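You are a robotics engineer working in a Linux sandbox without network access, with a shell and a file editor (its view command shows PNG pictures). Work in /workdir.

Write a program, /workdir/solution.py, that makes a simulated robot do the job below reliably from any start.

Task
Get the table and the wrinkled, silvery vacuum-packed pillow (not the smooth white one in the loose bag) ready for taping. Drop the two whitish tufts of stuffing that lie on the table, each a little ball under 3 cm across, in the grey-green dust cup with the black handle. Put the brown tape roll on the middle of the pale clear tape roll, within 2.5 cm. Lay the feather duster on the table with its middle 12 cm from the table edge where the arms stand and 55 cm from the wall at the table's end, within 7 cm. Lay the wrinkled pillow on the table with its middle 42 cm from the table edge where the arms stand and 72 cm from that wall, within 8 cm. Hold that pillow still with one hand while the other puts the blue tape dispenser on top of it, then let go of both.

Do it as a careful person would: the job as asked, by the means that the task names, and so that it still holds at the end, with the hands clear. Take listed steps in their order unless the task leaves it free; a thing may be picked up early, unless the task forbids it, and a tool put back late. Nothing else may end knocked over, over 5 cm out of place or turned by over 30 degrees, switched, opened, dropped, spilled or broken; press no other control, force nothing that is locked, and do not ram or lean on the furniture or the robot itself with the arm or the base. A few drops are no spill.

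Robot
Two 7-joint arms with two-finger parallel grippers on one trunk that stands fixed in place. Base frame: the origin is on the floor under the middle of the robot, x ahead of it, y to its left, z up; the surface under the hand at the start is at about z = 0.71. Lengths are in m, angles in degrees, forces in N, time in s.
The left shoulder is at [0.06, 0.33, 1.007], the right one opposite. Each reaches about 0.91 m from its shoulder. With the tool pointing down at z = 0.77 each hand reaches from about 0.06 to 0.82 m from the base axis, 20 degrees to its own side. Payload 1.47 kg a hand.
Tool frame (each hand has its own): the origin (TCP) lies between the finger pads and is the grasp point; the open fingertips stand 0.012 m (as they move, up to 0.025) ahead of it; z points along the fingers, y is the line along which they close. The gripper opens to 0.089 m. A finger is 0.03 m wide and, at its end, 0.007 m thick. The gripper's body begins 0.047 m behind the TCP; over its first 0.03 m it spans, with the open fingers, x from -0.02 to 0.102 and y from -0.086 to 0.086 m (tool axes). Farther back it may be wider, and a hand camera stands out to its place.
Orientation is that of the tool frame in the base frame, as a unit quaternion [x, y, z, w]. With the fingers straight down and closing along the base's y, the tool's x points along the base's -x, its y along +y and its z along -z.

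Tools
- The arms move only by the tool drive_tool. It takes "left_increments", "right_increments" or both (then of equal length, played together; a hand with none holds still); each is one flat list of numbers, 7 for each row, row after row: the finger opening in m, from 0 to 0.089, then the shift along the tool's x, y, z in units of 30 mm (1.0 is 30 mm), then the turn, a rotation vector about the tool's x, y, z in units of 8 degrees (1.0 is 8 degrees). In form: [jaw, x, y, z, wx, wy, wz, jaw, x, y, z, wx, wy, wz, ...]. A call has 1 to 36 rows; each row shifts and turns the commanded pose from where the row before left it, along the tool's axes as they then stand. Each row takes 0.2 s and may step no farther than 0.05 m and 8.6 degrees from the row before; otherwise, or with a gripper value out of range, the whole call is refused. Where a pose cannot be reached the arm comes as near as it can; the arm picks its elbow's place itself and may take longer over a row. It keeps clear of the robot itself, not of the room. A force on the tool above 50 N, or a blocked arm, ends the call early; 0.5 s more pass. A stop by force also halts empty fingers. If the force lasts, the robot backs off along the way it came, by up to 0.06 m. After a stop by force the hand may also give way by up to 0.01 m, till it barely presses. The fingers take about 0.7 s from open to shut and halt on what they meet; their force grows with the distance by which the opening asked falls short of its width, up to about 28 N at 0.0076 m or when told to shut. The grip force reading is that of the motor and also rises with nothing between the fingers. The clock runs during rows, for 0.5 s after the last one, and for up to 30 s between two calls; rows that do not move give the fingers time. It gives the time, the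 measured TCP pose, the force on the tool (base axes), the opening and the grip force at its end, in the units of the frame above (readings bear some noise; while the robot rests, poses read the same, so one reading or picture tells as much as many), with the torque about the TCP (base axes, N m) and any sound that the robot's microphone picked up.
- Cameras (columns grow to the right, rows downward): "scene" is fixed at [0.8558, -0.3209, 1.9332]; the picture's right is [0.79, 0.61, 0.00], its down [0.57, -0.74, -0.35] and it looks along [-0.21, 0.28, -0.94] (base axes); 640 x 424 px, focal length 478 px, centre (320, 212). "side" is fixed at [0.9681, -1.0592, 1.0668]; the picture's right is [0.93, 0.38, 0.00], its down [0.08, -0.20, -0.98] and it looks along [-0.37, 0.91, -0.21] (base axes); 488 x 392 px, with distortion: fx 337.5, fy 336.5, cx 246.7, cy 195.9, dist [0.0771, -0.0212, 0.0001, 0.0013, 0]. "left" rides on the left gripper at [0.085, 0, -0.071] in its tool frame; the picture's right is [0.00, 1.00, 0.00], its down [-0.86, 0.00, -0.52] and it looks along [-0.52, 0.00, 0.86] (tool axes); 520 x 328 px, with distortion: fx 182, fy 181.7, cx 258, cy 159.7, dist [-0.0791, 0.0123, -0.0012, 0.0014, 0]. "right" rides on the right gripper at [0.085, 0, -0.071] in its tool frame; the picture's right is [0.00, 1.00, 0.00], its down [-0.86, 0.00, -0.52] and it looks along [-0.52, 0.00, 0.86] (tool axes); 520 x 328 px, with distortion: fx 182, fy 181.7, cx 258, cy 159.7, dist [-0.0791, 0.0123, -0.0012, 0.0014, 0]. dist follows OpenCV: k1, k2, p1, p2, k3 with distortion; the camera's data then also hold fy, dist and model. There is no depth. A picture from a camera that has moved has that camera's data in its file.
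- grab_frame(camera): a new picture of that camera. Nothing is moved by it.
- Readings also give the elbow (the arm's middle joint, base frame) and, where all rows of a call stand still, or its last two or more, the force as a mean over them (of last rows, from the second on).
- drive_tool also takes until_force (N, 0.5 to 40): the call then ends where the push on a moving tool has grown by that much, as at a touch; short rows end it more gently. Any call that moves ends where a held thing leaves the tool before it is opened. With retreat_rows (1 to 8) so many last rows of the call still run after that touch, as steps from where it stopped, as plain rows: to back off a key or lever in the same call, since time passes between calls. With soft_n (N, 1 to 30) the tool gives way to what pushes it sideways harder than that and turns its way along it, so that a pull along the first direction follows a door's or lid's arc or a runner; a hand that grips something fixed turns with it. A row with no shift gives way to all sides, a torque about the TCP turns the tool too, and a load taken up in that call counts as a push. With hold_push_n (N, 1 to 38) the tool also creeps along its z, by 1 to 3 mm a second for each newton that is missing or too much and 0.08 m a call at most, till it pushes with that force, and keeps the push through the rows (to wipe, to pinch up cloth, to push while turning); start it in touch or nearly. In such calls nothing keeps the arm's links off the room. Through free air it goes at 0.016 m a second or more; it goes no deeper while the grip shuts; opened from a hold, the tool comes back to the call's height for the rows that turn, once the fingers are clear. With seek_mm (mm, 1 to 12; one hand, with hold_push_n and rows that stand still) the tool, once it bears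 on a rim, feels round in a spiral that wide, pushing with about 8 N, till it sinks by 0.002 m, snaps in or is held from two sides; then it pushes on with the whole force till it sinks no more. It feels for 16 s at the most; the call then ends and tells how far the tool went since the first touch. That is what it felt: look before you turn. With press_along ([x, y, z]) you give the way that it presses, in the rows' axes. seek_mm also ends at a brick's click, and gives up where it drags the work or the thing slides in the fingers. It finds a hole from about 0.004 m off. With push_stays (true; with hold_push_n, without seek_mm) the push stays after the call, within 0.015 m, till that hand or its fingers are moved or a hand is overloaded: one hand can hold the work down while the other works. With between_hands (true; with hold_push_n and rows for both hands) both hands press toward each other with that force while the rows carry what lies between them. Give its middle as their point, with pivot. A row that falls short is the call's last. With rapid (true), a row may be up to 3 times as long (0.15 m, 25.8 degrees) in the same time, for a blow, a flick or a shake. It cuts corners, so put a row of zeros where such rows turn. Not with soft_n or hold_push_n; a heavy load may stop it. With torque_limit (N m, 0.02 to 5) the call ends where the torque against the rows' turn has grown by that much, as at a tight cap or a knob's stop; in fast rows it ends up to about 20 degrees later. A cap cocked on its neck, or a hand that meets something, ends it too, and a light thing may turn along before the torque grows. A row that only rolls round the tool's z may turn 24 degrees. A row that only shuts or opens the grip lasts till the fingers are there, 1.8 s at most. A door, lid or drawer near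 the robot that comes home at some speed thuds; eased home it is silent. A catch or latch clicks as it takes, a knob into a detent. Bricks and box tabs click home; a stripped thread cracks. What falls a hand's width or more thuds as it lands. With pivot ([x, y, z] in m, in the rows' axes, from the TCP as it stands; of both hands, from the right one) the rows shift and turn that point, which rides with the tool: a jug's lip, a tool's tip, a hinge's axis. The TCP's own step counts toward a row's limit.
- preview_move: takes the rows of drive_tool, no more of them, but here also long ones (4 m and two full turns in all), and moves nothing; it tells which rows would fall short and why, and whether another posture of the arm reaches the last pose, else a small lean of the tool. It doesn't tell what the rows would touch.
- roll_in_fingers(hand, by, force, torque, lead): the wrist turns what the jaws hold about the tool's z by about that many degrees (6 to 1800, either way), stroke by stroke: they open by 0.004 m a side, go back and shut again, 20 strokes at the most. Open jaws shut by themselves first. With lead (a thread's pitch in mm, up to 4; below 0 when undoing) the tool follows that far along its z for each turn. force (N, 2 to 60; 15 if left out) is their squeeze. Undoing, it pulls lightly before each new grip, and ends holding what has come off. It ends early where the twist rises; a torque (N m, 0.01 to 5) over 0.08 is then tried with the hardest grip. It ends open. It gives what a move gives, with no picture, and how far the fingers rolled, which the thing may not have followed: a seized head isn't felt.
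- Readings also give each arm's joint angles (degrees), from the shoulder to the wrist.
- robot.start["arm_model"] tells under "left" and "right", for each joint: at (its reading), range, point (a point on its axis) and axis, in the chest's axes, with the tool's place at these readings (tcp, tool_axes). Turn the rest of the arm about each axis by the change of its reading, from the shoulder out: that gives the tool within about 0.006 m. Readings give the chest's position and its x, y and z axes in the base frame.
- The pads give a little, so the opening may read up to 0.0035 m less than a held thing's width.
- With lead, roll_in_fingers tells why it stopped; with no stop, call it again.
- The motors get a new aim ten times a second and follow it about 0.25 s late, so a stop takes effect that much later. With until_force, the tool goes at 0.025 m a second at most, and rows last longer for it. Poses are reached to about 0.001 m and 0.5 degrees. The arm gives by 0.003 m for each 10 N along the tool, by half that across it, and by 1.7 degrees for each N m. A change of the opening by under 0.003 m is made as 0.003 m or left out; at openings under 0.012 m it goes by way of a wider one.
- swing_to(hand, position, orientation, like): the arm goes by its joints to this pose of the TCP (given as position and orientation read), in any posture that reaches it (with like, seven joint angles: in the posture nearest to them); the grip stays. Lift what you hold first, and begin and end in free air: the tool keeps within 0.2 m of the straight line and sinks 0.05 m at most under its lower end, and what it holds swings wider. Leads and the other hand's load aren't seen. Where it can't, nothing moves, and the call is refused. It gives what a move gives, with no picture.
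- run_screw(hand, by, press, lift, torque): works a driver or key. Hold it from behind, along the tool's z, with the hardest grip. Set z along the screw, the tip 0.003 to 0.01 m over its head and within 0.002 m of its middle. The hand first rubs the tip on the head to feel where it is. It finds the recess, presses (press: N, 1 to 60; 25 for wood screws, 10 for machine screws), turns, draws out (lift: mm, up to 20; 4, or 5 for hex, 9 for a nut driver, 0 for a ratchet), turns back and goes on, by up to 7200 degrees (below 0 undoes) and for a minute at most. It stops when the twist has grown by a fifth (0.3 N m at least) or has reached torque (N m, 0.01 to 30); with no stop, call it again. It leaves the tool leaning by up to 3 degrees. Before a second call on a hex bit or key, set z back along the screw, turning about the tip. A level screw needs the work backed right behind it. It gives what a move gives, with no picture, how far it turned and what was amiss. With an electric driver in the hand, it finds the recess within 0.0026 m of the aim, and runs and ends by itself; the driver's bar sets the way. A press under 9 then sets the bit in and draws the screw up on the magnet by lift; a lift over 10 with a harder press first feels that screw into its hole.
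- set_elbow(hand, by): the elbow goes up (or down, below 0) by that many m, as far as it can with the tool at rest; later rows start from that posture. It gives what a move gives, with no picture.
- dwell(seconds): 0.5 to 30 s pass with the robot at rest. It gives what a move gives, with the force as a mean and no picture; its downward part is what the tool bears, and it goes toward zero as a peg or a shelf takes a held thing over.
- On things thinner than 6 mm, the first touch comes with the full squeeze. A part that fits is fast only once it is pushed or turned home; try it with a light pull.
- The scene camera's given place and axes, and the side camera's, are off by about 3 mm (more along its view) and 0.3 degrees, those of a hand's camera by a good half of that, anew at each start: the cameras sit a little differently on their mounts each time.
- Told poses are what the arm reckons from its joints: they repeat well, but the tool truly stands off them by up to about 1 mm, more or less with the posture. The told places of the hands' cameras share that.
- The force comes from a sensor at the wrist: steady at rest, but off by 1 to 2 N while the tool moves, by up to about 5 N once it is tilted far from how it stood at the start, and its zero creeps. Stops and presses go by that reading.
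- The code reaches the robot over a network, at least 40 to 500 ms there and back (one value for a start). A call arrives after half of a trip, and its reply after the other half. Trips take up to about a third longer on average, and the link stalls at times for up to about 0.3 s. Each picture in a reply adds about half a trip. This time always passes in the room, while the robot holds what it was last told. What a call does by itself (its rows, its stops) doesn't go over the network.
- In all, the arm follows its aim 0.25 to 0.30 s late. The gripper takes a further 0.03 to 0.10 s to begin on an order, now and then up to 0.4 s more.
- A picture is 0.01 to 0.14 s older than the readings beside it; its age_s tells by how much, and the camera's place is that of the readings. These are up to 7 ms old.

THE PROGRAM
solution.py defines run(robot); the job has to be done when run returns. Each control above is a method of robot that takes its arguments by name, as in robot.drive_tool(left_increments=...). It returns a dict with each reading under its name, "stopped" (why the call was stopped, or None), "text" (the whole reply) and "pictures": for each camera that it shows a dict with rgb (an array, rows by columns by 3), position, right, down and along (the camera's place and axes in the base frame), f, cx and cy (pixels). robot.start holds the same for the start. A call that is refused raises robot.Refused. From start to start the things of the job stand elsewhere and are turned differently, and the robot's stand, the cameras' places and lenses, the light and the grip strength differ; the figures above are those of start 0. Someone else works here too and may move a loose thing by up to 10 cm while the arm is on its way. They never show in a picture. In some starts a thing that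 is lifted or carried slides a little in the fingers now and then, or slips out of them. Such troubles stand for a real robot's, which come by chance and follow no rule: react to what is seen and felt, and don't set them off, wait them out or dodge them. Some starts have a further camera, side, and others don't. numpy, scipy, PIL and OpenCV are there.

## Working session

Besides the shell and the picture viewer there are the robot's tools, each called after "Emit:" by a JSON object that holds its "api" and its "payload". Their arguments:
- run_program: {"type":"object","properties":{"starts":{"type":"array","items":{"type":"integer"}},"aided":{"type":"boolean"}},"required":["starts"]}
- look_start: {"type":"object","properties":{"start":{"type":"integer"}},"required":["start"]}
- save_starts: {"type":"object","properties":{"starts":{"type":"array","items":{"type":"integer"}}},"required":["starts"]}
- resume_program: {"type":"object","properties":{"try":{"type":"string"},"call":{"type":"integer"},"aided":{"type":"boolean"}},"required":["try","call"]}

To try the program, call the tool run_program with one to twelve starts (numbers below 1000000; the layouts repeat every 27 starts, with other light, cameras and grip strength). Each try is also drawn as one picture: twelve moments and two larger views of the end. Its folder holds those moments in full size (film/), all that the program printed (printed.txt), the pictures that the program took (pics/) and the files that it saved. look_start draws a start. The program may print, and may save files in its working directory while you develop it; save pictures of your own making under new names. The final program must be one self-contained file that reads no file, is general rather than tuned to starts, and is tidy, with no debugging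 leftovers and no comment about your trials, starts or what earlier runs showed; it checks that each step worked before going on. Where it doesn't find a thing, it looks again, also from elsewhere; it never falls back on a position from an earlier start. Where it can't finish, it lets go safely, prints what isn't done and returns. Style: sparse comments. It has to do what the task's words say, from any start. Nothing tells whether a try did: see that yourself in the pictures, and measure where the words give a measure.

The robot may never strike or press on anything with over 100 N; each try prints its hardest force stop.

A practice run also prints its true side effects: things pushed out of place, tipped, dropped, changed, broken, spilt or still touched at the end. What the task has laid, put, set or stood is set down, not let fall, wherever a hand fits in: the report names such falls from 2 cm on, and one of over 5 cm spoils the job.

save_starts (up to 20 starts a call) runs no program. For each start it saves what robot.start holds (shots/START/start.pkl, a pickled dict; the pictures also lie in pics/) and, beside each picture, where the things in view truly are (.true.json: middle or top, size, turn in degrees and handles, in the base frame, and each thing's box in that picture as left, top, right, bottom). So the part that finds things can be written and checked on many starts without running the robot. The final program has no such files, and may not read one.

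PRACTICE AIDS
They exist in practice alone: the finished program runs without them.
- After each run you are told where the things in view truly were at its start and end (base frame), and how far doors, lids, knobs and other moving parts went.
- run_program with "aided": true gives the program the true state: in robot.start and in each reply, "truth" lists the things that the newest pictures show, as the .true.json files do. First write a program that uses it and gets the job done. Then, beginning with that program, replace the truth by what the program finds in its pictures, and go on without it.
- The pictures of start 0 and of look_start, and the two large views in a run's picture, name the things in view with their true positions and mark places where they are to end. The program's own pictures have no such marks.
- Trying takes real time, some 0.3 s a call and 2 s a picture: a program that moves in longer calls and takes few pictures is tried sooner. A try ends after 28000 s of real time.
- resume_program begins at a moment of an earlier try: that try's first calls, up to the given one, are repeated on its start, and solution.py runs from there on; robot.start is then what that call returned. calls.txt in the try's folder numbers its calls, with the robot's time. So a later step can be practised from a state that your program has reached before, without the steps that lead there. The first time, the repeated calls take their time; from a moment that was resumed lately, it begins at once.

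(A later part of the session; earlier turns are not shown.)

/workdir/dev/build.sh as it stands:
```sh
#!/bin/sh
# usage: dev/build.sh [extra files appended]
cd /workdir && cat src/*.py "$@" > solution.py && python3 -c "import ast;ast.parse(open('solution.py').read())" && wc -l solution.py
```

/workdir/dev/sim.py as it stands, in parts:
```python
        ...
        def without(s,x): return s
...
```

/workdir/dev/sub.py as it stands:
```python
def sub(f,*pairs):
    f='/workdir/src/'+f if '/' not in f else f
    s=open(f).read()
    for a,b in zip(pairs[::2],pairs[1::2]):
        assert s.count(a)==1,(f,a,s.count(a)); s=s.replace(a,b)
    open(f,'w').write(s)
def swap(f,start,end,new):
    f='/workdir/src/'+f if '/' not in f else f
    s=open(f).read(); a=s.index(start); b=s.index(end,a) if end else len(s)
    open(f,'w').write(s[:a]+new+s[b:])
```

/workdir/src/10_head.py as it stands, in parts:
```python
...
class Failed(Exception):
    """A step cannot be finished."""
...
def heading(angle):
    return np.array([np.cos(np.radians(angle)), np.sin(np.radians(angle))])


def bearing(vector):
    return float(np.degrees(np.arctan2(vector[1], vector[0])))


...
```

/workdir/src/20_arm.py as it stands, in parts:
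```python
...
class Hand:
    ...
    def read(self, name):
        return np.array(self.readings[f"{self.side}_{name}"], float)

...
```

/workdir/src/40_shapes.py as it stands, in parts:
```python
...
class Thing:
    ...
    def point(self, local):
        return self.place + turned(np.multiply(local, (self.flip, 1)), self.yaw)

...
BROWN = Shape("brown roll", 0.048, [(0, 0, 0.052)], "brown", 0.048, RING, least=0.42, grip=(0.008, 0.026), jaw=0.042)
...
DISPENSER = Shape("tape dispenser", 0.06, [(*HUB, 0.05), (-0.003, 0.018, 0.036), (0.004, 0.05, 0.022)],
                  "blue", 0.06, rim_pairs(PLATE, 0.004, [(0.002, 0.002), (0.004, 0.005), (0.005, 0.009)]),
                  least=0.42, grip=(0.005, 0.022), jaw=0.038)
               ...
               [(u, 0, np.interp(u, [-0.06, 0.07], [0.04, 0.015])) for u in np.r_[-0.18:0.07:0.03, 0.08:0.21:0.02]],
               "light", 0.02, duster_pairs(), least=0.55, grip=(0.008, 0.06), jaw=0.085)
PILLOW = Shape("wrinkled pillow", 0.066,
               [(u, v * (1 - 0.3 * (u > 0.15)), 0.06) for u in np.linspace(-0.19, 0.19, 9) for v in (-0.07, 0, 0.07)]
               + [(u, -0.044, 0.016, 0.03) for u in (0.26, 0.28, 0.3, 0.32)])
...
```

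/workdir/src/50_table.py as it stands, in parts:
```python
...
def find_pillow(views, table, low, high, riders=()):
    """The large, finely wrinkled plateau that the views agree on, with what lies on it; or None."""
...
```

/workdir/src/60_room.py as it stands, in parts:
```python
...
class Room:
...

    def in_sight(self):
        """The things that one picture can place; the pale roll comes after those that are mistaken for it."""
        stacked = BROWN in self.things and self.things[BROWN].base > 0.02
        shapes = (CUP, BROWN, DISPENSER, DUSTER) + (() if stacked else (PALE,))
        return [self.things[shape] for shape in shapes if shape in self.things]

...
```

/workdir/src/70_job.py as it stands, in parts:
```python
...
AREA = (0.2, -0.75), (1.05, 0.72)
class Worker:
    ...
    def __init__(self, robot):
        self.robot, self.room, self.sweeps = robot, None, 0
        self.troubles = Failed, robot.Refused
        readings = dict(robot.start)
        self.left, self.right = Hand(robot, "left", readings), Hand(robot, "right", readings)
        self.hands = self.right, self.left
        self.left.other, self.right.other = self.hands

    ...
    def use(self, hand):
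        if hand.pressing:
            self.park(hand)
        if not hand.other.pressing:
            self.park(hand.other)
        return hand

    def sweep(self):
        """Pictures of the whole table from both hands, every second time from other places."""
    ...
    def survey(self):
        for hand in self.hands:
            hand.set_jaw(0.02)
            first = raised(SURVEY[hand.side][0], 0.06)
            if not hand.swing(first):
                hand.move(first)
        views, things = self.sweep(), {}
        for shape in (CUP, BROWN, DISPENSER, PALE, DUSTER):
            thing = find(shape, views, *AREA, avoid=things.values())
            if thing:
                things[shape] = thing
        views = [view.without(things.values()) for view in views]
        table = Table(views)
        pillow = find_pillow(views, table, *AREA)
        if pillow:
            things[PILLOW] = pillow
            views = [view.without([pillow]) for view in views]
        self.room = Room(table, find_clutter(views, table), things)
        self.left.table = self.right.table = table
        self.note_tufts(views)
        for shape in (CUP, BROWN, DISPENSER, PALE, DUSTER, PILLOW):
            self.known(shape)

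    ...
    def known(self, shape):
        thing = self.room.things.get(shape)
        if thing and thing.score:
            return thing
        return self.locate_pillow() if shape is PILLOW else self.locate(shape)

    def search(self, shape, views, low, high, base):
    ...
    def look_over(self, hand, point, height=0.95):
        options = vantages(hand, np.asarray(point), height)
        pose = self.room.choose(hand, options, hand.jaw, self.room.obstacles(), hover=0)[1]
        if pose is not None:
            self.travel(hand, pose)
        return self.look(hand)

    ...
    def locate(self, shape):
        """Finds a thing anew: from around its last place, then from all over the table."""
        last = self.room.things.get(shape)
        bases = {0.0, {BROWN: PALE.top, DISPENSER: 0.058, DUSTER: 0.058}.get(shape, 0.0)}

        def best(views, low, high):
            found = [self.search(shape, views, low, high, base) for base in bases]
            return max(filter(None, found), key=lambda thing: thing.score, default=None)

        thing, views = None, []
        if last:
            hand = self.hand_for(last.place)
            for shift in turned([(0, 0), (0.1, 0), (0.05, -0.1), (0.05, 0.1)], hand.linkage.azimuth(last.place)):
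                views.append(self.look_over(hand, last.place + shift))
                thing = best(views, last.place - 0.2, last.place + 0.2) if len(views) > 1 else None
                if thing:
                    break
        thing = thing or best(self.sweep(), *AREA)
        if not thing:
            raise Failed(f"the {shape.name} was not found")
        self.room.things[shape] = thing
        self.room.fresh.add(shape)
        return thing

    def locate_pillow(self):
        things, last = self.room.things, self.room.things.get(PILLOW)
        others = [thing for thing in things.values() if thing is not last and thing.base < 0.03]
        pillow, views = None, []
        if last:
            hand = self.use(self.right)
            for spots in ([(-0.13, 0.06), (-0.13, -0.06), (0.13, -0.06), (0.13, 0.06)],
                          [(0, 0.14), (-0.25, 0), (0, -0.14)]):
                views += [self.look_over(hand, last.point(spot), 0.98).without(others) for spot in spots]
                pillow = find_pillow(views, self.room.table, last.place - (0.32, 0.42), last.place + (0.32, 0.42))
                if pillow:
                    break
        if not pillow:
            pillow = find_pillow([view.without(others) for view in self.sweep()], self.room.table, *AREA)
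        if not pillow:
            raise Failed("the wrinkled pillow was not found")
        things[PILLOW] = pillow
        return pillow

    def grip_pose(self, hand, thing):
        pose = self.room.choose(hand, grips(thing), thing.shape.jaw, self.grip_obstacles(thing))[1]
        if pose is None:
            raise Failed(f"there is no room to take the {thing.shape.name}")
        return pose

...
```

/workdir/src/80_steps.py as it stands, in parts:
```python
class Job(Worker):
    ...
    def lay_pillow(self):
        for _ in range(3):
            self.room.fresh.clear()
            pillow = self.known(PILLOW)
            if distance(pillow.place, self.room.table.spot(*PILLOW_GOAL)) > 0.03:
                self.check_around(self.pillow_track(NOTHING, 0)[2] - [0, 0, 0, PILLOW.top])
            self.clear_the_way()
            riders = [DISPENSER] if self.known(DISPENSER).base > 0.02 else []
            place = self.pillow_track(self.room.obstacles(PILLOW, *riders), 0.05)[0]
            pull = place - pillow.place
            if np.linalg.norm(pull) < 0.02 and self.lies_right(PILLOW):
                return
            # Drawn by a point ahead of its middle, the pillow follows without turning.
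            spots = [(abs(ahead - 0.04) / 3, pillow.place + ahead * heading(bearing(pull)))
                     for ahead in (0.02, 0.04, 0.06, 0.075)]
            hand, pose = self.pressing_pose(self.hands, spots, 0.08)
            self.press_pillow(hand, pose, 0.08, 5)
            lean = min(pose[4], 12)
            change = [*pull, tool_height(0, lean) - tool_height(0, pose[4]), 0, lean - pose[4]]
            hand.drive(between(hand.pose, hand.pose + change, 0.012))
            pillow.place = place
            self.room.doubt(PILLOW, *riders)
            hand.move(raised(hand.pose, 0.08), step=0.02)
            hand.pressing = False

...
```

```bash
cd /workdir && cat > /tmp/e.py <<'E'
exec(open('dev/sub.py').read())
swap('70_job.py','    def locate_pillow(self):','    def grip_pose(','''    def locate_pillow(self):
        room, last = self.room, self.room.things.get(PILLOW)
        others = [thing for thing in room.things.values() if thing is not last and thing.base < 0.02]
        pillow, views = None, []
        if last:
            hand, half = self.use(self.right), (0.32, 0.42)
            for spots in ([(-0.13, 0.06), (-0.13, -0.06), (0.13, -0.06), (0.13, 0.06)],
                          [(0.22, 0), (0, 0.14), (-0.25, 0), (0, -0.14)]):
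                views += [self.look_over(hand, last.point(spot), 0.98).without(others) for spot in spots]
                pillow = find_pillow(views, room.table, last.place - half, last.place + half, room.riders())
                if pillow and pillow.score > 0.1:
                    break
        if not pillow:
            views = [view.without(others) for view in self.sweep_for(PILLOW)]
            pillow = find_pillow(views, room.table, *AREA, room.riders())
        return self.found(PILLOW, pillow)

''')
sub('70_job.py',
'''        thing = thing or best(self.sweep(), *AREA)
        if not thing:
            raise Failed(f"the {shape.name} was not found")
        self.room.things[shape] = thing
        self.room.fresh.add(shape)
        return thing
''','''        return self.found(shape, thing or best(self.sweep(), *AREA))
''',
'''        return self.locate_pillow() if shape is PILLOW else self.locate(shape)
''','''        if self.not_found.count(shape) < 3:
            thing = self.locate_pillow() if shape is PILLOW else self.locate(shape)
            if thing:
                self.room.things[shape] = thing
                self.room.fresh.add(shape)
                return thing
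            self.not_found.append(shape)
        raise Failed(f"the {shape.name} was not found")
''',
'''self.found(shape, thing or best(self.sweep(), *AREA))''','''thing or best(self.sweep(), *AREA)''',
'''        return self.found(PILLOW, pillow)
''','''        return pillow
''',
'''self.sweep_for(PILLOW)''','''self.sweep()''',
'''        self.robot, self.room, self.sweeps = robot, None, 0
''','''        self.robot, self.room, self.sweeps, self.not_found = robot, None, 0, []
''',
'''        """Finds a thing anew: from around its last place, then from all over the table."""''',
'''        """Looks for a thing from around its last place, then from all over the table."""''')
sub('60_room.py','''    def in_sight(self):''','''    def riders(self):
        """What lies on the pillow."""
        return [thing for thing in self.things.values() if thing.shape is not BROWN and thing.base > 0.02]

    def in_sight(self):''')
sub('80_steps.py',
'''            riders = [DISPENSER] if self.known(DISPENSER).base > 0.02 else []
''','''            riders = [thing.shape for thing in self.room.riders()]
''',
'''            spots = [(abs(ahead - 0.04) / 3, pillow.place + ahead * heading(bearing(pull)))
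                     for ahead in (0.02, 0.04, 0.06, 0.075)]
''','''            way = heading(bearing(pull) - pillow.yaw)
            spots = [(abs(ahead - 0.04) / 3, pillow.point(ahead * way))
                     for ahead in (0.02, 0.04, 0.06, 0.075, 0.13, 0.16) if abs(ahead * way[1]) < 0.076]
''')
sub('40_shapes.py','grip=(0.008, 0.06), jaw=0.085','grip=(0.008, 0.07), jaw=0.085')
E
python3 /tmp/e.py && sed -n '/    def known/,/    def search/p;/    def locate(/,/    def grip_pose/p' src/70_job.py && sed -n '/    def lay_pillow/,/    def pillow_loaded/p' src/80_steps.py
```

```text
    def known(self, shape):
        thing = self.room.things.get(shape)
        if thing and thing.score:
            return thing
        if self.not_found.count(shape) < 3:
            thing = self.locate_pillow() if shape is PILLOW else self.locate(shape)
            if thing:
                self.room.things[shape] = thing
                self.room.fresh.add(shape)
                return thing
            self.not_found.append(shape)
        raise Failed(f"the {shape.name} was not found")

    def search(self, shape, views, low, high, base):
    def locate(self, shape):
        """Looks for a thing from around its last place, then from all over the table."""
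        last = self.room.things.get(shape)
        bases = {0.0, {BROWN: PALE.top, DISPENSER: 0.058, DUSTER: 0.058}.get(shape, 0.0)}

        def best(views, low, high):
            found = [self.search(shape, views, low, high, base) for base in bases]
            return max(filter(None, found), key=lambda thing: thing.score, default=None)

        thing, views = None, []
        if last:
            hand = self.hand_for(last.place)
            for shift in turned([(0, 0), (0.1, 0), (0.05, -0.1), (0.05, 0.1)], hand.linkage.azimuth(last.place)):
                views.append(self.look_over(hand, last.place + shift))
                thing = best(views, last.place - 0.2, last.place + 0.2) if len(views) > 1 else None
                if thing:
                    break
        return thing or best(self.sweep(), *AREA)

    def locate_pillow(self):
        room, last = self.room, self.room.things.get(PILLOW)
        others = [thing for thing in room.things.values() if thing is not last and thing.base < 0.02]
        pillow, views = None, []
        if last:
            hand, half = self.use(self.right), (0.32, 0.42)
            for spots in ([(-0.13, 0.06), (-0.13, -0.06), (0.13, -0.06), (0.13, 0.06)],
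                          [(0.22, 0), (0, 0.14), (-0.25, 0), (0, -0.14)]):
                views += [self.look_over(hand, last.point(spot), 0.98).without(others) for spot in spots]
                pillow = find_pillow(views, room.table, last.place - half, last.place + half, room.riders())
                if pillow and pillow.score > 0.1:
                    break
        if not pillow:
            views = [view.without(others) for view in self.sweep()]
            pillow = find_pillow(views, room.table, *AREA, room.riders())
        return pillow

    def grip_pose(self, hand, thing):
    def lay_pillow(self):
        for _ in range(3):
            self.room.fresh.clear()
            pillow = self.known(PILLOW)
            if distance(pillow.place, self.room.table.spot(*PILLOW_GOAL)) > 0.03:
                self.check_around(self.pillow_track(NOTHING, 0)[2] - [0, 0, 0, PILLOW.top])
            self.clear_the_way()
            riders = [thing.shape for thing in self.room.riders()]
            place = self.pillow_track(self.room.obstacles(PILLOW, *riders), 0.05)[0]
            pull = place - pillow.place
            if np.linalg.norm(pull) < 0.02 and self.lies_right(PILLOW):
                return
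            # Drawn by a point ahead of its middle, the pillow follows without turning.
            way = heading(bearing(pull) - pillow.yaw)
            spots = [(abs(ahead - 0.04) / 3, pillow.point(ahead * way))
                     for ahead in (0.02, 0.04, 0.06, 0.075, 0.13, 0.16) if abs(ahead * way[1]) < 0.076]
            hand, pose = self.pressing_pose(self.hands, spots, 0.08)
            self.press_pillow(hand, pose, 0.08, 5)
            lean = min(pose[4], 12)
            change = [*pull, tool_height(0, lean) - tool_height(0, pose[4]), 0, lean - pose[4]]
            hand.drive(between(hand.pose, hand.pose + change, 0.012))
            pillow.place = place
            self.room.doubt(PILLOW, *riders)
            hand.move(raised(hand.pose, 0.08), step=0.02)
            hand.pressing = False

    def pillow_loaded(self):
```

```bash
cd /workdir; dev/build.sh dev/trace.py && (timeout 560 python3 dev/sim.py 0 14 > /tmp/sim_a.txt 2>&1 & timeout 560 python3 dev/sim.py 14 27 > /tmp/sim_b.txt 2>&1; wait); cat /tmp/sim_a.txt /tmp/sim_b.txt | cut -c1-200
```

```text
1683 solution.py
elbow 0.166 swings 30.0 looks 40.0 {'tuft': array([0.174, 0.174]), 'roll': array([0.085, 0.091]), 'dispenser': array([0.121, 0.127]), 'duster': array([0.121, 0.148])}
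elbow 0.161 swings 37.0 looks 41.0 {'tuft': array([0.174, 0.174]), 'roll': array([0.085, 0.091]), 'duster': array([0.121, 0.121]), 'dispenser': array([0.121, 0.124])}
```

Emit:
{"api": "run_program", "payload": {"starts": [59,60,61,62,63,64,65,69,71,73,74,76]}}

```text
start 59: the program ran to its end; ended at 534 s after 322 calls; force stops 0; side effects: none; picture: runs/030_start59/film.png
truly, at the start (base frame, m): stuffing tuft middle [0.345, -0.026, 0.715], turned 54.0 degrees; dust cup middle [0.434, -0.403, 0.771], turned -13.0 degrees; stuffing tuft middle [0.639, -0.333, 0.715], turned 62.0 degrees; packing tape roll middle [0.461, 0.531, 0.734], turned -140.0 degrees; packing tape roll middle [0.309, 0.375, 0.734], turned -86.0 degrees; feather duster middle [0.93, 0.386, 0.727], turned -170.0 degrees; packing table back strip top [0.315, -0.25, 0.71], turned 90.0 degrees; vacuum-packed pillow middle [0.82, -0.059, 0.74]; packing table middle [0.64, -0.207, 0.355], turned 90.0 degrees; tape dispenser middle [0.619, 0.163, 0.74], turned -46.0 degrees; tape brake middle [0.567, 0.164, 0.74], turned to -0.0 degrees (shut 0.0, open 2.0); shipping label middle [0.5, 0.14, 0.71], turned -98.0 degrees; packing tape roll middle [0.597, 0.139, 0.74], turned to 0.0 degrees (shut 0.0, open 360.0)
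truly, at the end (base frame, m): stuffing tuft middle [0.46, -0.472, 0.72], turned -5.0 degrees; dust cup middle [0.434, -0.403, 0.771], turned -13.0 degrees; stuffing tuft middle [0.452, -0.486, 0.721], turned 65.0 degrees; packing tape roll middle [0.309, 0.376, 0.782], turned -141.0 degrees; packing tape roll middle [0.309, 0.375, 0.734], turned -86.0 degrees; feather duster middle [0.305, 0.048, 0.727], turned 82.0 degrees; packing table back strip top [0.315, -0.25, 0.71], turned 90.0 degrees; vacuum-packed pillow middle [0.619, -0.096, 0.74]; packing table middle [0.64, -0.207, 0.355], turned 90.0 degrees; tape dispenser middle [0.621, -0.074, 0.802], turned -160.0 degrees; shipping label middle [0.5, 0.14, 0.71], turned -98.0 degrees
truly, parts that move: tape brake turns from 0 (shut) to 2 (open) degrees: -0 at the start, -0 to -0 on the way, -0 at the end; packing tape roll turns from 0 (shut) to 360 (open) degrees: 0 at the start, 0 to 0 on the way, 0 at the end; packing tape roll turns from 0 (shut) to 360 (open) degrees: 0.6 at the start, 0.6 to 0.6 on the way, 0.6 at the end; packing tape roll turns from 0 (shut) to 360 (open) degrees: 0.6 at the start, 0.6 to 0.6 on the way, 0.6 at the end; packing tape roll turns from 0 (shut) to 360 (open) degrees: 0.8 at the start, 0.8 to 0.8 on the way, 0.8 at the end; packing tape roll turns from 0 (shut) to 360 (open) degrees: 0.8 at the start, 0.8 to 0.8 on the way, 0.8 at the end; packing tape roll turns from 0 (shut) to 360 (open) degrees: 0.8 at the start, 0.8 to 0.8 on the way, 0.8 at the end; packing tape roll turns from 0 (shut) to 360 (open) degrees: 0.8 at the start, 0.8 to 0.8 on the way, 0.8 at the end

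start 60: the program ran to its end; ended at 565 s after 308 calls; force stops 0; side effects: none; picture: runs/030_start60/film.png
truly, at the start (base frame, m): stuffing tuft middle [0.398, -0.19, 0.715], turned 12.0 degrees; dust cup middle [0.387, -0.386, 0.771], turned -37.0 degrees; stuffing tuft middle [0.591, -0.496, 0.715], turned 31.0 degrees; packing tape roll middle [0.543, 0.536, 0.734], turned 154.0 degrees; packing tape roll middle [0.332, 0.554, 0.734], turned 34.0 degrees; feather duster middle [0.93, 0.486, 0.727], turned -170.0 degrees; packing table back strip top [0.315, -0.15, 0.71], turned 90.0 degrees; vacuum-packed pillow middle [0.82, 0.041, 0.74]; packing table middle [0.64, -0.107, 0.355], turned 90.0 degrees; tape dispenser middle [0.393, 0.305, 0.74], turned 20.0 degrees; tape brake middle [0.371, 0.258, 0.74], turned to -0.0 degrees (shut 0.0, open 2.0); packing tape roll middle [0.406, 0.275, 0.74], turned to 0.0 degrees (shut 0.0, open 360.0); shipping label middle [0.5, 0.24, 0.71], turned -98.0 degrees
truly, at the end (base frame, m): stuffing tuft middle [0.369, -0.44, 0.719], turned -142.0 degrees; dust cup middle [0.387, -0.386, 0.771], turned -37.0 degrees; stuffing tuft middle [0.42, -0.42, 0.718], turned -101.0 degrees; packing tape roll middle [0.335, 0.553, 0.782], turned 150.0 degrees; packing tape roll middle [0.332, 0.554, 0.734], turned 34.0 degrees; feather duster middle [0.305, 0.14, 0.727], turned 82.0 degrees; packing table back strip top [0.315, -0.15, 0.71], turned 90.0 degrees; vacuum-packed pillow middle [0.594, -0.025, 0.74]; packing table middle [0.64, -0.107, 0.355], turned 90.0 degrees; tape dispenser middle [0.597, 0.002, 0.803], turned 67.0 degrees; shipping label middle [0.5, 0.24, 0.71], turned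 -98.0 degrees
truly, parts that move: tape brake turns from 0 (shut) to 2 (open) degrees: -0 at the start, -0 to -0 on the way, -0 at the end; packing tape roll turns from 0 (shut) to 360 (open) degrees: 0 at the start, 0 to 0 on the way, 0 at the end; packing tape roll turns from 0 (shut) to 360 (open) degrees: -3.1 at the start, -3.1 to -3.1 on the way, -3.1 at the end; packing tape roll turns from 0 (shut) to 360 (open) degrees: -3.1 at the start, -3.1 to -3.1 on the way, -3.1 at the end; packing tape roll turns from 0 (shut) to 360 (open) degrees: -3.2 at the start, -3.2 to -3.2 on the way, -3.2 at the end; packing tape roll turns from 0 (shut) to 360 (open) degrees: -3.2 at the start, -3.2 to -3.2 on the way, -3.2 at the end; packing tape roll turns from 0 (shut) to 360 (open) degrees: -3.3 at the start, -3.3 to -3.3 on the way, -3.3 at the end; packing tape roll turns from 0 (shut) to 360 (open) degrees: -3.3 at the start, -3.3 to -3.3 on the way, -3.3 at the end

start 61: the program ran to its end; ended at 490 s after 262 calls; force stops 0; side effects: none; picture: runs/030_start61/film.png
truly, at the start (base frame, m): stuffing tuft middle [0.318, -0.094, 0.715], turned 73.0 degrees; dust cup middle [0.424, -0.443, 0.771], turned 0.0 degrees; stuffing tuft middle [0.594, -0.469, 0.715], turned 8.0 degrees; packing tape roll middle [0.517, 0.579, 0.734], turned 37.0 degrees; packing tape roll middle [0.312, 0.424, 0.734], turned 47.0 degrees; feather duster middle [0.93, 0.436, 0.727], turned -170.0 degrees; packing table back strip top [0.315, -0.2, 0.71], turned 90.0 degrees; vacuum-packed pillow middle [0.82, -0.009, 0.74]; packing table middle [0.64, -0.157, 0.355], turned 90.0 degrees; tape dispenser middle [0.61, 0.337, 0.74], turned 106.0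 degrees; shipping label middle [0.5, 0.19, 0.71], turned -98.0 degrees; packing tape roll middle [0.641, 0.348, 0.74], turned to 0.0 degrees (shut 0.0, open 360.0); tape brake middle [0.656, 0.312, 0.74], turned to -0.0 degrees (shut 0.0, open 2.0)
truly, at the end (base frame, m): stuffing tuft middle [0.465, -0.48, 0.72], turned 8.0 degrees; dust cup middle [0.424, -0.443, 0.771], turned 0.0 degrees; stuffing tuft middle [0.479, -0.471, 0.719], turned -33.0 degrees; packing tape roll middle [0.314, 0.424, 0.782], turned 65.0 degrees; packing tape roll middle [0.312, 0.424, 0.734], turned 47.0 degrees; feather duster middle [0.303, 0.09, 0.727], turned 83.0 degrees; packing table back strip top [0.315, -0.2, 0.71], turned 90.0 degrees; vacuum-packed pillow middle [0.602, -0.086, 0.74]; packing table middle [0.64, -0.157, 0.355], turned 90.0 degrees; tape dispenser middle [0.603, -0.061, 0.802], turned 111.0 degrees; shipping label middle [0.5, 0.19, 0.71], turned -98.0 degrees
truly, parts that move: packing tape roll turns from 0 (shut) to 360 (open) degrees: 0 at the start, 0 to 0 on the way, 0 at the end; tape brake turns from 0 (shut) to 2 (open) degrees: -0 at the start, -0 to -0 on the way, -0 at the end; packing tape roll turns from 0 (shut) to 360 (open) degrees: -1.4 at the start, -1.4 to -1.4 on the way, -1.4 at the end; packing tape roll turns from 0 (shut) to 360 (open) degrees: -1.4 at the start, -1.4 to -1.4 on the way, -1.4 at the end; packing tape roll turns from 0 (shut) to 360 (open) degrees: -1.4 at the start, -1.4 to -1.4 on the way, -1.4 at the end; packing tape roll turns from 0 (shut) to 360 (open) degrees: -1.7 at the start, -1.7 to -1.7 on the way, -1.7 at the end; packing tape roll turns from 0 (shut) to 360 (open) degrees: -1.7 at the start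, -1.7 to -1.7 on the way, -1.7 at the end; packing tape roll turns from 0 (shut) to 360 (open) degrees: -1.7 at the start, -1.7 to -1.7 on the way, -1.7 at the end

start 62: the program ran to its end; ended at 462 s after 289 calls; force stops 0; side effects: none; picture: runs/030_start62/film.png
truly, at the start (base frame, m): stuffing tuft middle [0.553, -0.302, 0.715], turned 171.0 degrees; dust cup middle [0.381, -0.443, 0.771], turned -60.0 degrees; stuffing tuft middle [0.519, -0.258, 0.715], turned -145.0 degrees; packing tape roll middle [0.519, 0.531, 0.734], turned -133.0 degrees; packing tape roll middle [0.263, 0.422, 0.734], turned -1.0 degrees; feather duster middle [0.93, 0.386, 0.727], turned -170.0 degrees; packing table back strip top [0.315, -0.25, 0.71], turned 90.0 degrees; vacuum-packed pillow middle [0.82, -0.059, 0.74]; packing table middle [0.64, -0.207, 0.355], turned 90.0 degrees; tape dispenser middle [0.468, 0.368, 0.74], turned -49.0 degrees; packing tape roll middle [0.445, 0.345, 0.74], turned to 0.0 degrees (shut 0.0, open 360.0); tape brake middle [0.416, 0.372, 0.74], turned to -0.0 degrees (shut 0.0, open 2.0); shipping label middle [0.5, 0.14, 0.71], turned -98.0 degrees
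truly, at the end (base frame, m): stuffing tuft middle [0.471, -0.463, 0.719], turned 133.0 degrees; dust cup middle [0.462, -0.424, 0.771], turned -60.0 degrees; stuffing tuft middle [0.423, -0.459, 0.72], turned -15.0 degrees; packing tape roll middle [0.26, 0.419, 0.782], turned 4.0 degrees; packing tape roll middle [0.263, 0.422, 0.734], turned -1.0 degrees; feather duster middle [0.302, 0.047, 0.727], turned 82.0 degrees; packing table back strip top [0.315, -0.25, 0.71], turned 90.0 degrees; vacuum-packed pillow middle [0.63, -0.079, 0.74]; packing table middle [0.64, -0.207, 0.355], turned 90.0 degrees; tape dispenser middle [0.631, -0.056, 0.802], turned -167.0 degrees; shipping label middle [0.5, 0.14, 0.71], turned -98.0 degrees
truly, parts that move: packing tape roll turns from 0 (shut) to 360 (open) degrees: 0 at the start, 0 to 0 on the way, 0 at the end; tape brake turns from 0 (shut) to 2 (open) degrees: -0 at the start, -0 to -0 on the way, -0 at the end; packing tape roll turns from 0 (shut) to 360 (open) degrees: -0.2 at the start, -0.2 to -0.2 on the way, -0.2 at the end; packing tape roll turns from 0 (shut) to 360 (open) degrees: -0.2 at the start, -0.2 to -0.2 on the way, -0.2 at the end; packing tape roll turns from 0 (shut) to 360 (open) degrees: -0.2 at the start, -0.2 to -0.2 on the way, -0.2 at the end; packing tape roll turns from 0 (shut) to 360 (open) degrees: 0.1 at the start, 0.1 to 0.1 on the way, 0.1 at the end; packing tape roll turns from 0 (shut) to 360 (open) degrees: 0.1 at the start, 0.1 to 0.1 on the way, 0.1 at the end; packing tape roll turns from 0 (shut) to 360 (open) degrees: 0.1 at the start, 0.1 to 0.1 on the way, 0.1 at the end

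start 63: the program ran to its end; ended at 470 s after 290 calls; force stops 0; side effects: none; picture: runs/030_start63/film.png
truly, at the start (base frame, m): stuffing tuft middle [0.469, -0.136, 0.715], turned -6.0 degrees; dust cup middle [0.388, -0.463, 0.771], turned 66.0 degrees; stuffing tuft middle [0.569, -0.413, 0.715], turned 65.0 degrees; packing tape roll middle [0.509, 0.414, 0.734], turned -55.0 degrees; packing tape roll middle [0.284, 0.456, 0.734], turned -156.0 degrees; feather duster middle [0.93, 0.436, 0.727], turned -170.0 degrees; packing table back strip top [0.315, -0.2, 0.71], turned 90.0 degrees; vacuum-packed pillow middle [0.82, -0.009, 0.74]; packing table middle [0.64, -0.157, 0.355], turned 90.0 degrees; tape dispenser middle [0.623, 0.22, 0.74], turned 155.0 degrees; packing tape roll middle [0.635, 0.25, 0.74], turned to 0.0 degrees (shut 0.0, open 360.0); tape brake middle [0.672, 0.238, 0.74], turned to -0.0 degrees (shut 0.0, open 2.0); shipping label middle [0.5, 0.19, 0.71], turned -98.0 degrees; bag bundle middle [0.769, 0.598, 0.78]
truly, at the end (base frame, m): stuffing tuft middle [0.458, -0.452, 0.721], turned 65.0 degrees; dust cup middle [0.388, -0.463, 0.771], turned 66.0 degrees; stuffing tuft middle [0.446, -0.422, 0.721], turned 115.0 degrees; packing tape roll middle [0.278, 0.447, 0.782], turned -52.0 degrees; packing tape roll middle [0.284, 0.456, 0.734], turned -156.0 degrees; feather duster middle [0.303, 0.086, 0.727], turned 80.0 degrees; packing table back strip top [0.315, -0.2, 0.71], turned 90.0 degrees; vacuum-packed pillow middle [0.601, -0.067, 0.74]; packing table middle [0.64, -0.157, 0.355], turned 90.0 degrees; tape dispenser middle [0.605, -0.039, 0.802], turned 170.0 degrees; shipping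 label middle [0.5, 0.19, 0.71], turned -98.0 degrees
truly, parts that move: packing tape roll turns from 0 (shut) to 360 (open) degrees: 0 at the start, 0 to 0 on the way, 0 at the end; tape brake turns from 0 (shut) to 2 (open) degrees: -0 at the start, -0 to -0 on the way, -0 at the end; packing tape roll turns from 0 (shut) to 360 (open) degrees: -2.1 at the start, -2.1 to -2.1 on the way, -2.1 at the end; packing tape roll turns from 0 (shut) to 360 (open) degrees: -2.1 at the start, -2.1 to -2.1 on the way, -2.1 at the end; packing tape roll turns from 0 (shut) to 360 (open) degrees: -2.2 at the start, -2.2 to -2.2 on the way, -2.2 at the end; packing tape roll turns from 0 (shut) to 360 (open) degrees: -2.2 at the start, -2.2 to -2.2 on the way, -2.2 at the end; packing tape roll turns from 0 (shut) to 360 (open) degrees: -2.3 at the start, -2.3 to -2.3 on the way, -2.3 at the end; packing tape roll turns from 0 (shut) to 360 (open) degrees: -2.3 at the start, -2.3 to -2.3 on the way, -2.3 at the end

start 64: the program ran to its end; ended at 506 s after 312 calls; force stops 0; side effects: none; picture: runs/030_start64/film.png
truly, at the start (base frame, m): stuffing tuft middle [0.319, -0.093, 0.715], turned -174.0 degrees; dust cup middle [0.351, -0.453, 0.771], turned 30.0 degrees; stuffing tuft middle [0.652, -0.362, 0.715], turned -14.0 degrees; packing tape roll middle [0.512, 0.288, 0.734], turned 72.0 degrees; packing tape roll middle [0.31, 0.46, 0.734], turned 75.0 degrees; feather duster middle [0.93, 0.386, 0.727], turned -170.0 degrees; packing table back strip top [0.315, -0.25, 0.71], turned 90.0 degrees; vacuum-packed pillow middle [0.82, -0.059, 0.74]; packing table middle [0.64, -0.207, 0.355], turned 90.0 degrees; tape dispenser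 middle [0.363, 0.18, 0.74], turned 92.0 degrees; packing tape roll middle [0.395, 0.183, 0.74], turned to 0.0 degrees (shut 0.0, open 360.0); tape brake middle [0.4, 0.144, 0.74], turned to -0.0 degrees (shut 0.0, open 2.0); shipping label middle [0.5, 0.14, 0.71], turned -98.0 degrees
truly, at the end (base frame, m): stuffing tuft middle [0.422, -0.484, 0.719], turned -71.0 degrees; dust cup middle [0.351, -0.453, 0.771], turned 30.0 degrees; stuffing tuft middle [0.397, -0.473, 0.719], turned 1.0 degrees; packing tape roll middle [0.306, 0.461, 0.782], turned 42.0 degrees; packing tape roll middle [0.31, 0.46, 0.734], turned 75.0 degrees; feather duster middle [0.304, 0.046, 0.727], turned 81.0 degrees; packing table back strip top [0.315, -0.25, 0.71], turned 90.0 degrees; vacuum-packed pillow middle [0.6, -0.122, 0.74]; packing table middle [0.64, -0.207, 0.355], turned 90.0 degrees; tape dispenser middle [0.602, -0.09, 0.803], turned 91.0 degrees; shipping label middle [0.5, 0.14, 0.71], turned -98.0 degrees; tape brake middle [0.639, -0.126, 0.801], turned to -0.0 degrees (shut 0.0, open 2.0)
truly, parts that move: packing tape roll turns from 0 (shut) to 360 (open) degrees: 0 at the start, 0 to 0.5 on the way, 0.5 at the end; tape brake turns from 0 (shut) to 2 (open) degrees: -0 at the start, -0 to -0 on the way, -0 at the end; packing tape roll turns from 0 (shut) to 360 (open) degrees: 0.5 at the start, 0.5 to 0.5 on the way, 0.5 at the end; packing tape roll turns from 0 (shut) to 360 (open) degrees: 0.3 at the start, 0.3 to 0.3 on the way, 0.3 at the end; packing tape roll turns from 0 (shut) to 360 (open) degrees: 0.3 at the start, 0.3 to 0.3 on the way, 0.3 at the end; packing tape roll turns from 0 (shut) to 360 (open) degrees: 0.3 at the start, 0.3 to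 0.3 on the way, 0.3 at the end; packing tape roll turns from 0 (shut) to 360 (open) degrees: 0.3 at the start, 0.3 to 0.5 on the way, 0.5 at the end; packing tape roll turns from 0 (shut) to 360 (open) degrees: 0.3 at the start, 0.3 to 0.3 on the way, 0.3 at the end

start 65: the program ran to its end; ended at 520 s after 311 calls; force stops 0; side effects: none; picture: runs/030_start65/film.png
truly, at the start (base frame, m): stuffing tuft middle [0.349, -0.14, 0.715], turned 57.0 degrees; dust cup middle [0.364, -0.259, 0.771], turned 90.0 degrees; stuffing tuft middle [0.725, -0.429, 0.715], turned 86.0 degrees; packing tape roll middle [0.516, 0.588, 0.734], turned 29.0 degrees; packing tape roll middle [0.292, 0.547, 0.734], turned -149.0 degrees; feather duster middle [0.93, 0.486, 0.727], turned -170.0 degrees; packing table back strip top [0.315, -0.15, 0.71], turned 90.0 degrees; vacuum-packed pillow middle [0.82, 0.041, 0.74]; packing table middle [0.64, -0.107, 0.355], turned 90.0 degrees; tape dispenser middle [0.604, 0.298, 0.74], turned -169.0 degrees
truly, at the end (base frame, m): stuffing tuft middle [0.426, -0.228, 0.719], turned 101.0 degrees; dust cup middle [0.364, -0.259, 0.771], turned 90.0 degrees; stuffing tuft middle [0.398, -0.211, 0.72], turned 168.0 degrees; packing tape roll middle [0.291, 0.549, 0.782], turned 30.0 degrees; packing tape roll middle [0.292, 0.547, 0.734], turned -149.0 degrees; feather duster middle [0.297, 0.146, 0.727], turned 70.0 degrees; packing table back strip top [0.315, -0.15, 0.71], turned 90.0 degrees; vacuum-packed pillow middle [0.594, -0.018, 0.74]; packing table middle [0.64, -0.107, 0.355], turned 90.0 degrees; tape dispenser middle [0.586, 0.014, 0.803], turned 160.0 degrees; shipping label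 middle [0.5, 0.24, 0.71], turned -98.0 degrees; packing tape roll middle [0.595, 0.045, 0.803], turned to 7.0 degrees (shut 0.0, open 360.0)
truly, parts that move: packing tape roll turns from 0 (shut) to 360 (open) degrees: 0 at the start, 0 to 0 on the way, 0 at the end; tape brake turns from 0 (shut) to 2 (open) degrees: -0 at the start, -0 to -0 on the way, -0 at the end; packing tape roll turns from 0 (shut) to 360 (open) degrees: 1.7 at the start, 1.7 to 1.7 on the way, 1.7 at the end; packing tape roll turns from 0 (shut) to 360 (open) degrees: 1.7 at the start, 1.7 to 1.7 on the way, 1.7 at the end; packing tape roll turns from 0 (shut) to 360 (open) degrees: 1.5 at the start, 1.5 to 1.5 on the way, 1.5 at the end; packing tape roll turns from 0 (shut) to 360 (open) degrees: 1.5 at the start, 1.5 to 1.5 on the way, 1.5 at the end; packing tape roll turns from 0 (shut) to 360 (open) degrees: 1.5 at the start, 1.5 to 1.5 on the way, 1.5 at the end; packing tape roll turns from 0 (shut) to 360 (open) degrees: 1.5 at the start, 1.5 to 1.5 on the way, 1.5 at the end

start 69: the program ran to its end; ended at 515 s after 273 calls; force stops 0; side effects: none; picture: runs/030_start69/film.png
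truly, at the start (base frame, m): stuffing tuft middle [0.403, -0.028, 0.715], turned -75.0 degrees; dust cup middle [0.379, -0.475, 0.771], turned -92.0 degrees; stuffing tuft middle [0.386, -0.273, 0.715], turned 154.0 degrees; packing tape roll middle [0.528, 0.524, 0.734], turned -151.0 degrees; packing tape roll middle [0.301, 0.423, 0.734], turned -53.0 degrees; feather duster middle [0.93, 0.386, 0.727], turned -170.0 degrees; packing table back strip top [0.315, -0.25, 0.71], turned 90.0 degrees; vacuum-packed pillow middle [0.82, -0.059, 0.74]; packing table middle [0.64, -0.207, 0.355], turned 90.0 degrees; tape dispenser middle [0.589, 0.309, 0.74], turned -118.0 degrees; shipping label middle [0.5, 0.14, 0.71], turned -98.0 degrees
truly, at the end (base frame, m): stuffing tuft middle [0.346, -0.414, 0.719], turned 90.0 degrees; dust cup middle [0.379, -0.475, 0.771], turned -92.0 degrees; stuffing tuft middle [0.322, -0.434, 0.719], turned 105.0 degrees; packing tape roll middle [0.3, 0.421, 0.782], turned -153.0 degrees; packing tape roll middle [0.301, 0.423, 0.734], turned -53.0 degrees; feather duster middle [0.302, 0.041, 0.727], turned 83.0 degrees; packing table back strip top [0.315, -0.25, 0.71], turned 90.0 degrees; vacuum-packed pillow middle [0.599, -0.127, 0.74]; packing table middle [0.64, -0.207, 0.355], turned 90.0 degrees; tape dispenser middle [0.598, -0.102, 0.803], turned -146.0 degrees; shipping label middle [0.5, 0.14, 0.71], turned -98.0 degrees; packing tape roll middle [0.578, -0.076, 0.802], turned to 0.1 degrees (shut 0.0, open 360.0)
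truly, parts that move: packing tape roll turns from 0 (shut) to 360 (open) degrees: 0 at the start, 0 to 0 on the way, 0 at the end; tape brake turns from 0 (shut) to 2 (open) degrees: -0 at the start, -0 to -0 on the way, -0 at the end; packing tape roll turns from 0 (shut) to 360 (open) degrees: -0.3 at the start, -0.3 to -0.3 on the way, -0.3 at the end; packing tape roll turns from 0 (shut) to 360 (open) degrees: -0.3 at the start, -0.3 to -0.3 on the way, -0.3 at the end; packing tape roll turns from 0 (shut) to 360 (open) degrees: -0.3 at the start, -0.3 to -0.3 on the way, -0.3 at the end; packing tape roll turns from 0 (shut) to 360 (open) degrees: -0.1 at the start, -0.1 to -0.1 on the way, -0.1 at the end; packing tape roll turns from 0 (shut) to 360 (open) degrees: -0.1 at the start, -0.1 to -0.1 on the way, -0.1 at the end; packing tape roll turns from 0 (shut) to 360 (open) degrees: -0.1 at the start, -0.1 to -0.1 on the way, -0.1 at the end

start 71: the program ran to its end; ended at 502 s after 286 calls; force stops 0; side effects: none; picture: runs/030_start71/film.png
truly, at the start (base frame, m): stuffing tuft middle [0.325, -0.101, 0.715], turned 2.0 degrees; dust cup middle [0.391, -0.485, 0.771], turned -86.0 degrees; stuffing tuft middle [0.519, -0.308, 0.715], turned -121.0 degrees; packing tape roll middle [0.484, 0.297, 0.734], turned 66.0 degrees; packing tape roll middle [0.273, 0.414, 0.734], turned 7.0 degrees; feather duster middle [0.93, 0.386, 0.727], turned -170.0 degrees; packing table back strip top [0.315, -0.25, 0.71], turned 90.0 degrees; vacuum-packed pillow middle [0.82, -0.059, 0.74]; packing table middle [0.64, -0.207, 0.355], turned 90.0 degrees; tape dispenser middle [0.257, 0.185, 0.74], turned -180.0 degrees;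 tape brake middle [0.294, 0.221, 0.74], turned to -0.0 degrees (shut 0.0, open 2.0); packing tape roll middle [0.255, 0.217, 0.74], turned to 0.0 degrees (shut 0.0, open 360.0)
truly, at the end (base frame, m): stuffing tuft middle [0.347, -0.428, 0.721], turned 178.0 degrees; dust cup middle [0.391, -0.485, 0.771], turned -86.0 degrees; stuffing tuft middle [0.346, -0.48, 0.718], turned -168.0 degrees; packing tape roll middle [0.273, 0.416, 0.782], turned 51.0 degrees; packing tape roll middle [0.273, 0.414, 0.734], turned 7.0 degrees; feather duster middle [0.326, 0.062, 0.727], turned -119.0 degrees; packing table back strip top [0.315, -0.25, 0.71], turned 90.0 degrees; vacuum-packed pillow middle [0.6, -0.116, 0.74]; packing table middle [0.64, -0.207, 0.355], turned 90.0 degrees; tape dispenser middle [0.604, -0.087, 0.803], turned 155.0 degrees; shipping label middle [0.5, 0.14, 0.71], turned -98.0 degrees
truly, parts that move: tape brake turns from 0 (shut) to 2 (open) degrees: -0 at the start, -0 to -0 on the way, -0 at the end; packing tape roll turns from 0 (shut) to 360 (open) degrees: 0 at the start, 0 to 0 on the way, 0 at the end; packing tape roll turns from 0 (shut) to 360 (open) degrees: -0.2 at the start, -0.2 to -0.2 on the way, -0.2 at the end; packing tape roll turns from 0 (shut) to 360 (open) degrees: -0.2 at the start, -0.2 to -0.2 on the way, -0.2 at the end; packing tape roll turns from 0 (shut) to 360 (open) degrees: -0.2 at the start, -0.2 to -0.2 on the way, -0.2 at the end; packing tape roll turns from 0 (shut) to 360 (open) degrees: -0.1 at the start, -0.1 to -0.1 on the way, -0.1 at the end; packing tape roll turns from 0 (shut) to 360 (open) degrees: -0.1 at the start, -0.1 to -0.1 on the way, -0.1 at the end; packing tape roll turns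 from 0 (shut) to 360 (open) degrees: -0.1 at the start, -0.1 to -0.1 on the way, -0.1 at the end

start 73: the program ran to its end; ended at 544 s after 301 calls; force stops 0; side effects: none; picture: runs/030_start73/film.png
truly, at the start (base frame, m): stuffing tuft middle [0.386, -0.181, 0.715], turned 66.0 degrees; dust cup middle [0.379, -0.439, 0.771], turned -92.0 degrees; stuffing tuft middle [0.429, -0.311, 0.715], turned 19.0 degrees; packing tape roll middle [0.54, 0.42, 0.734], turned 156.0 degrees; packing tape roll middle [0.364, 0.411, 0.734], turned -160.0 degrees; feather duster middle [0.93, 0.386, 0.727], turned -170.0 degrees; packing table back strip top [0.315, -0.25, 0.71], turned 90.0 degrees; vacuum-packed pillow middle [0.82, -0.059, 0.74]; packing table middle [0.64, -0.207, 0.355], turned 90.0 degrees; tape dispenser middle [0.358, 0.168, 0.74], turned 147.0 degrees; packing tape roll middle [0.374, 0.196, 0.74], turned to 0.0 degrees (shut 0.0, open 360.0); tape brake middle [0.409, 0.178, 0.74], turned to -0.0 degrees (shut 0.0, open 2.0); shipping label middle [0.5, 0.14, 0.71], turned -98.0 degrees
truly, at the end (base frame, m): stuffing tuft middle [0.346, -0.396, 0.719], turned -114.0 degrees; dust cup middle [0.379, -0.439, 0.771], turned -92.0 degrees; stuffing tuft middle [0.305, -0.405, 0.72], turned -19.0 degrees; packing tape roll middle [0.367, 0.413, 0.782], turned 153.0 degrees; packing tape roll middle [0.364, 0.411, 0.734], turned -160.0 degrees; feather duster middle [0.303, 0.051, 0.727], turned 80.0 degrees; packing table back strip top [0.315, -0.25, 0.71], turned 90.0 degrees; vacuum-packed pillow middle [0.598, -0.117, 0.74]; packing table middle [0.64, -0.207, 0.355], turned 90.0 degrees; tape dispenser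 middle [0.598, -0.089, 0.802], turned 145.0 degrees; shipping label middle [0.5, 0.14, 0.71], turned -98.0 degrees
truly, parts that move: packing tape roll turns from 0 (shut) to 360 (open) degrees: 0 at the start, 0 to 0 on the way, 0 at the end; tape brake turns from 0 (shut) to 2 (open) degrees: -0 at the start, -0 to -0 on the way, -0 at the end; packing tape roll turns from 0 (shut) to 360 (open) degrees: 0.4 at the start, 0.4 to 0.4 on the way, 0.4 at the end; packing tape roll turns from 0 (shut) to 360 (open) degrees: 0.4 at the start, 0.4 to 0.4 on the way, 0.4 at the end; packing tape roll turns from 0 (shut) to 360 (open) degrees: 0.5 at the start, 0.5 to 0.5 on the way, 0.5 at the end; packing tape roll turns from 0 (shut) to 360 (open) degrees: 0.5 at the start, 0.5 to 0.5 on the way, 0.5 at the end; packing tape roll turns from 0 (shut) to 360 (open) degrees: 0.5 at the start, 0.5 to 0.5 on the way, 0.5 at the end; packing tape roll turns from 0 (shut) to 360 (open) degrees: 0.5 at the start, 0.5 to 0.5 on the way, 0.5 at the end

start 74: the program ran to its end; ended at 481 s after 303 calls; force stops 0; side effects: none; picture: runs/030_start74/film.png
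truly, at the start (base frame, m): stuffing tuft middle [0.486, -0.041, 0.715], turned 165.0 degrees; dust cup middle [0.27, -0.561, 0.771], turned -87.0 degrees; stuffing tuft middle [0.62, -0.202, 0.715], turned -110.0 degrees; packing tape roll middle [0.505, 0.552, 0.734], turned -120.0 degrees; packing tape roll middle [0.334, 0.509, 0.734], turned -19.0 degrees; feather duster middle [0.93, 0.486, 0.727], turned -170.0 degrees; packing table back strip top [0.315, -0.15, 0.71], turned 90.0 degrees; vacuum-packed pillow middle [0.82, 0.041, 0.74]; packing table middle [0.64, -0.107, 0.355], turned 90.0 degrees; tape dispenser middle [0.373, 0.306, 0.74], turned -88.0 degrees; packing tape roll middle [0.341, 0.303, 0.74], turned to 0.0 degrees (shut 0.0, open 360.0); tape brake middle [0.335, 0.342, 0.74], turned to -0.0 degrees (shut 0.0, open 2.0); shipping label middle [0.5, 0.24, 0.71], turned -98.0 degrees
truly, at the end (base frame, m): stuffing tuft middle [0.239, -0.61, 0.721], turned 70.0 degrees; dust cup middle [0.27, -0.561, 0.771], turned -87.0 degrees; stuffing tuft middle [0.241, -0.575, 0.721], turned -1.0 degrees; packing tape roll middle [0.332, 0.506, 0.782], turned -123.0 degrees; packing tape roll middle [0.334, 0.509, 0.734], turned -19.0 degrees; feather duster middle [0.302, 0.135, 0.727], turned 80.0 degrees; packing table back strip top [0.315, -0.15, 0.71], turned 90.0 degrees; vacuum-packed pillow middle [0.597, -0.032, 0.74]; packing table middle [0.64, -0.107, 0.355], turned 90.0 degrees; tape dispenser middle [0.599, -0.006, 0.803], turned -155.0 degrees; shipping label middle [0.5, 0.24, 0.71], turned -98.0 degrees; packing tape roll middle [0.584, 0.023, 0.803], turned to 3.8 degrees (shut 0.0, open 360.0); tape brake middle [0.617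, 0.043, 0.804], turned to -0.0 degrees (shut 0.0, open 2.0)
truly, parts that move: packing tape roll turns from 0 (shut) to 360 (open) degrees: 0 at the start, 0 to 0 on the way, 0 at the end; tape brake turns from 0 (shut) to 2 (open) degrees: -0 at the start, -0 to -0 on the way, -0 at the end; packing tape roll turns from 0 (shut) to 360 (open) degrees: 1.3 at the start, 1.3 to 1.3 on the way, 1.3 at the end; packing tape roll turns from 0 (shut) to 360 (open) degrees: 1.3 at the start, 1.3 to 1.3 on the way, 1.3 at the end; packing tape roll turns from 0 (shut) to 360 (open) degrees: 1.6 at the start, 1.6 to 1.6 on the way, 1.6 at the end; packing tape roll turns from 0 (shut) to 360 (open) degrees: 1.6 at the start, 1.6 to 1.6 on the way, 1.6 at the end; packing tape roll turns from 0 (shut) to 360 (open) degrees: 1.7 at the start, 1.7 to 1.7 on the way, 1.7 at the end; packing tape roll turns from 0 (shut) to 360 (open) degrees: 1.7 at the start, 1.7 to 1.7 on the way, 1.7 at the end

start 76: the program ran to its end; ended at 469 s after 291 calls; force stops 0; side effects: none; picture: runs/030_start76/film.png
truly, at the start (base frame, m): stuffing tuft middle [0.421, -0.166, 0.715], turned 157.0 degrees; dust cup middle [0.39, -0.406, 0.771], turned -174.0 degrees; stuffing tuft middle [0.345, -0.148, 0.715], turned -162.0 degrees; packing tape roll middle [0.454, 0.49, 0.734], turned 91.0 degrees; packing tape roll middle [0.303, 0.549, 0.734], turned 47.0 degrees; feather duster middle [0.93, 0.486, 0.727], turned -170.0 degrees; packing table back strip top [0.315, -0.15, 0.71], turned 90.0 degrees; vacuum-packed pillow middle [0.82, 0.041, 0.74]; packing table middle [0.64, -0.107, 0.355], turned 90.0 degrees; tape dispenser middle [0.299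, 0.32, 0.74], turned 131.0 degrees; tape brake middle [0.351, 0.317, 0.74], turned to -0.0 degrees (shut 0.0, open 2.0); packing tape roll middle [0.322, 0.343, 0.74], turned to 0.0 degrees (shut 0.0, open 360.0); shipping label middle [0.5, 0.24, 0.71], turned -98.0 degrees
truly, at the end (base frame, m): stuffing tuft middle [0.432, -0.373, 0.719], turned -137.0 degrees; dust cup middle [0.39, -0.406, 0.771], turned -174.0 degrees; stuffing tuft middle [0.416, -0.368, 0.721], turned -154.0 degrees; packing tape roll middle [0.303, 0.548, 0.782], turned 90.0 degrees; packing tape roll middle [0.303, 0.549, 0.734], turned 47.0 degrees; feather duster middle [0.328, 0.157, 0.727], turned -119.0 degrees; packing table back strip top [0.315, -0.15, 0.71], turned 90.0 degrees; vacuum-packed pillow middle [0.593, -0.02, 0.74]; packing table middle [0.64, -0.107, 0.355], turned 90.0 degrees; tape dispenser middle [0.585, 0.008, 0.802], turned 129.0 degrees; shipping label middle [0.5, 0.24, 0.71], turned -98.0 degrees; packing tape roll middle [0.609, 0.03, 0.802], turned to 0.3 degrees (shut 0.0, open 360.0)
truly, parts that move: tape brake turns from 0 (shut) to 2 (open) degrees: -0 at the start, -0 to -0 on the way, -0 at the end; packing tape roll turns from 0 (shut) to 360 (open) degrees: 0 at the start, 0 to 0 on the way, 0 at the end; packing tape roll turns from 0 (shut) to 360 (open) degrees: 0.8 at the start, 0.8 to 0.8 on the way, 0.8 at the end; packing tape roll turns from 0 (shut) to 360 (open) degrees: 0.8 at the start, 0.8 to 0.8 on the way, 0.8 at the end; packing tape roll turns from 0 (shut) to 360 (open) degrees: 0.2 at the start, 0.2 to 0.2 on the way, 0.2 at the end; packing tape roll turns from 0 (shut) to 360 (open) degrees: 0.4 at the start, 0.4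 to 0.4 on the way, 0.4 at the end; packing tape roll turns from 0 (shut) to 360 (open) degrees: 0.4 at the start, 0.4 to 0.4 on the way, 0.4 at the end; packing tape roll turns from 0 (shut) to 360 (open) degrees: 0.4 at the start, 0.4 to 0.4 on the way, 0.4 at the end
```

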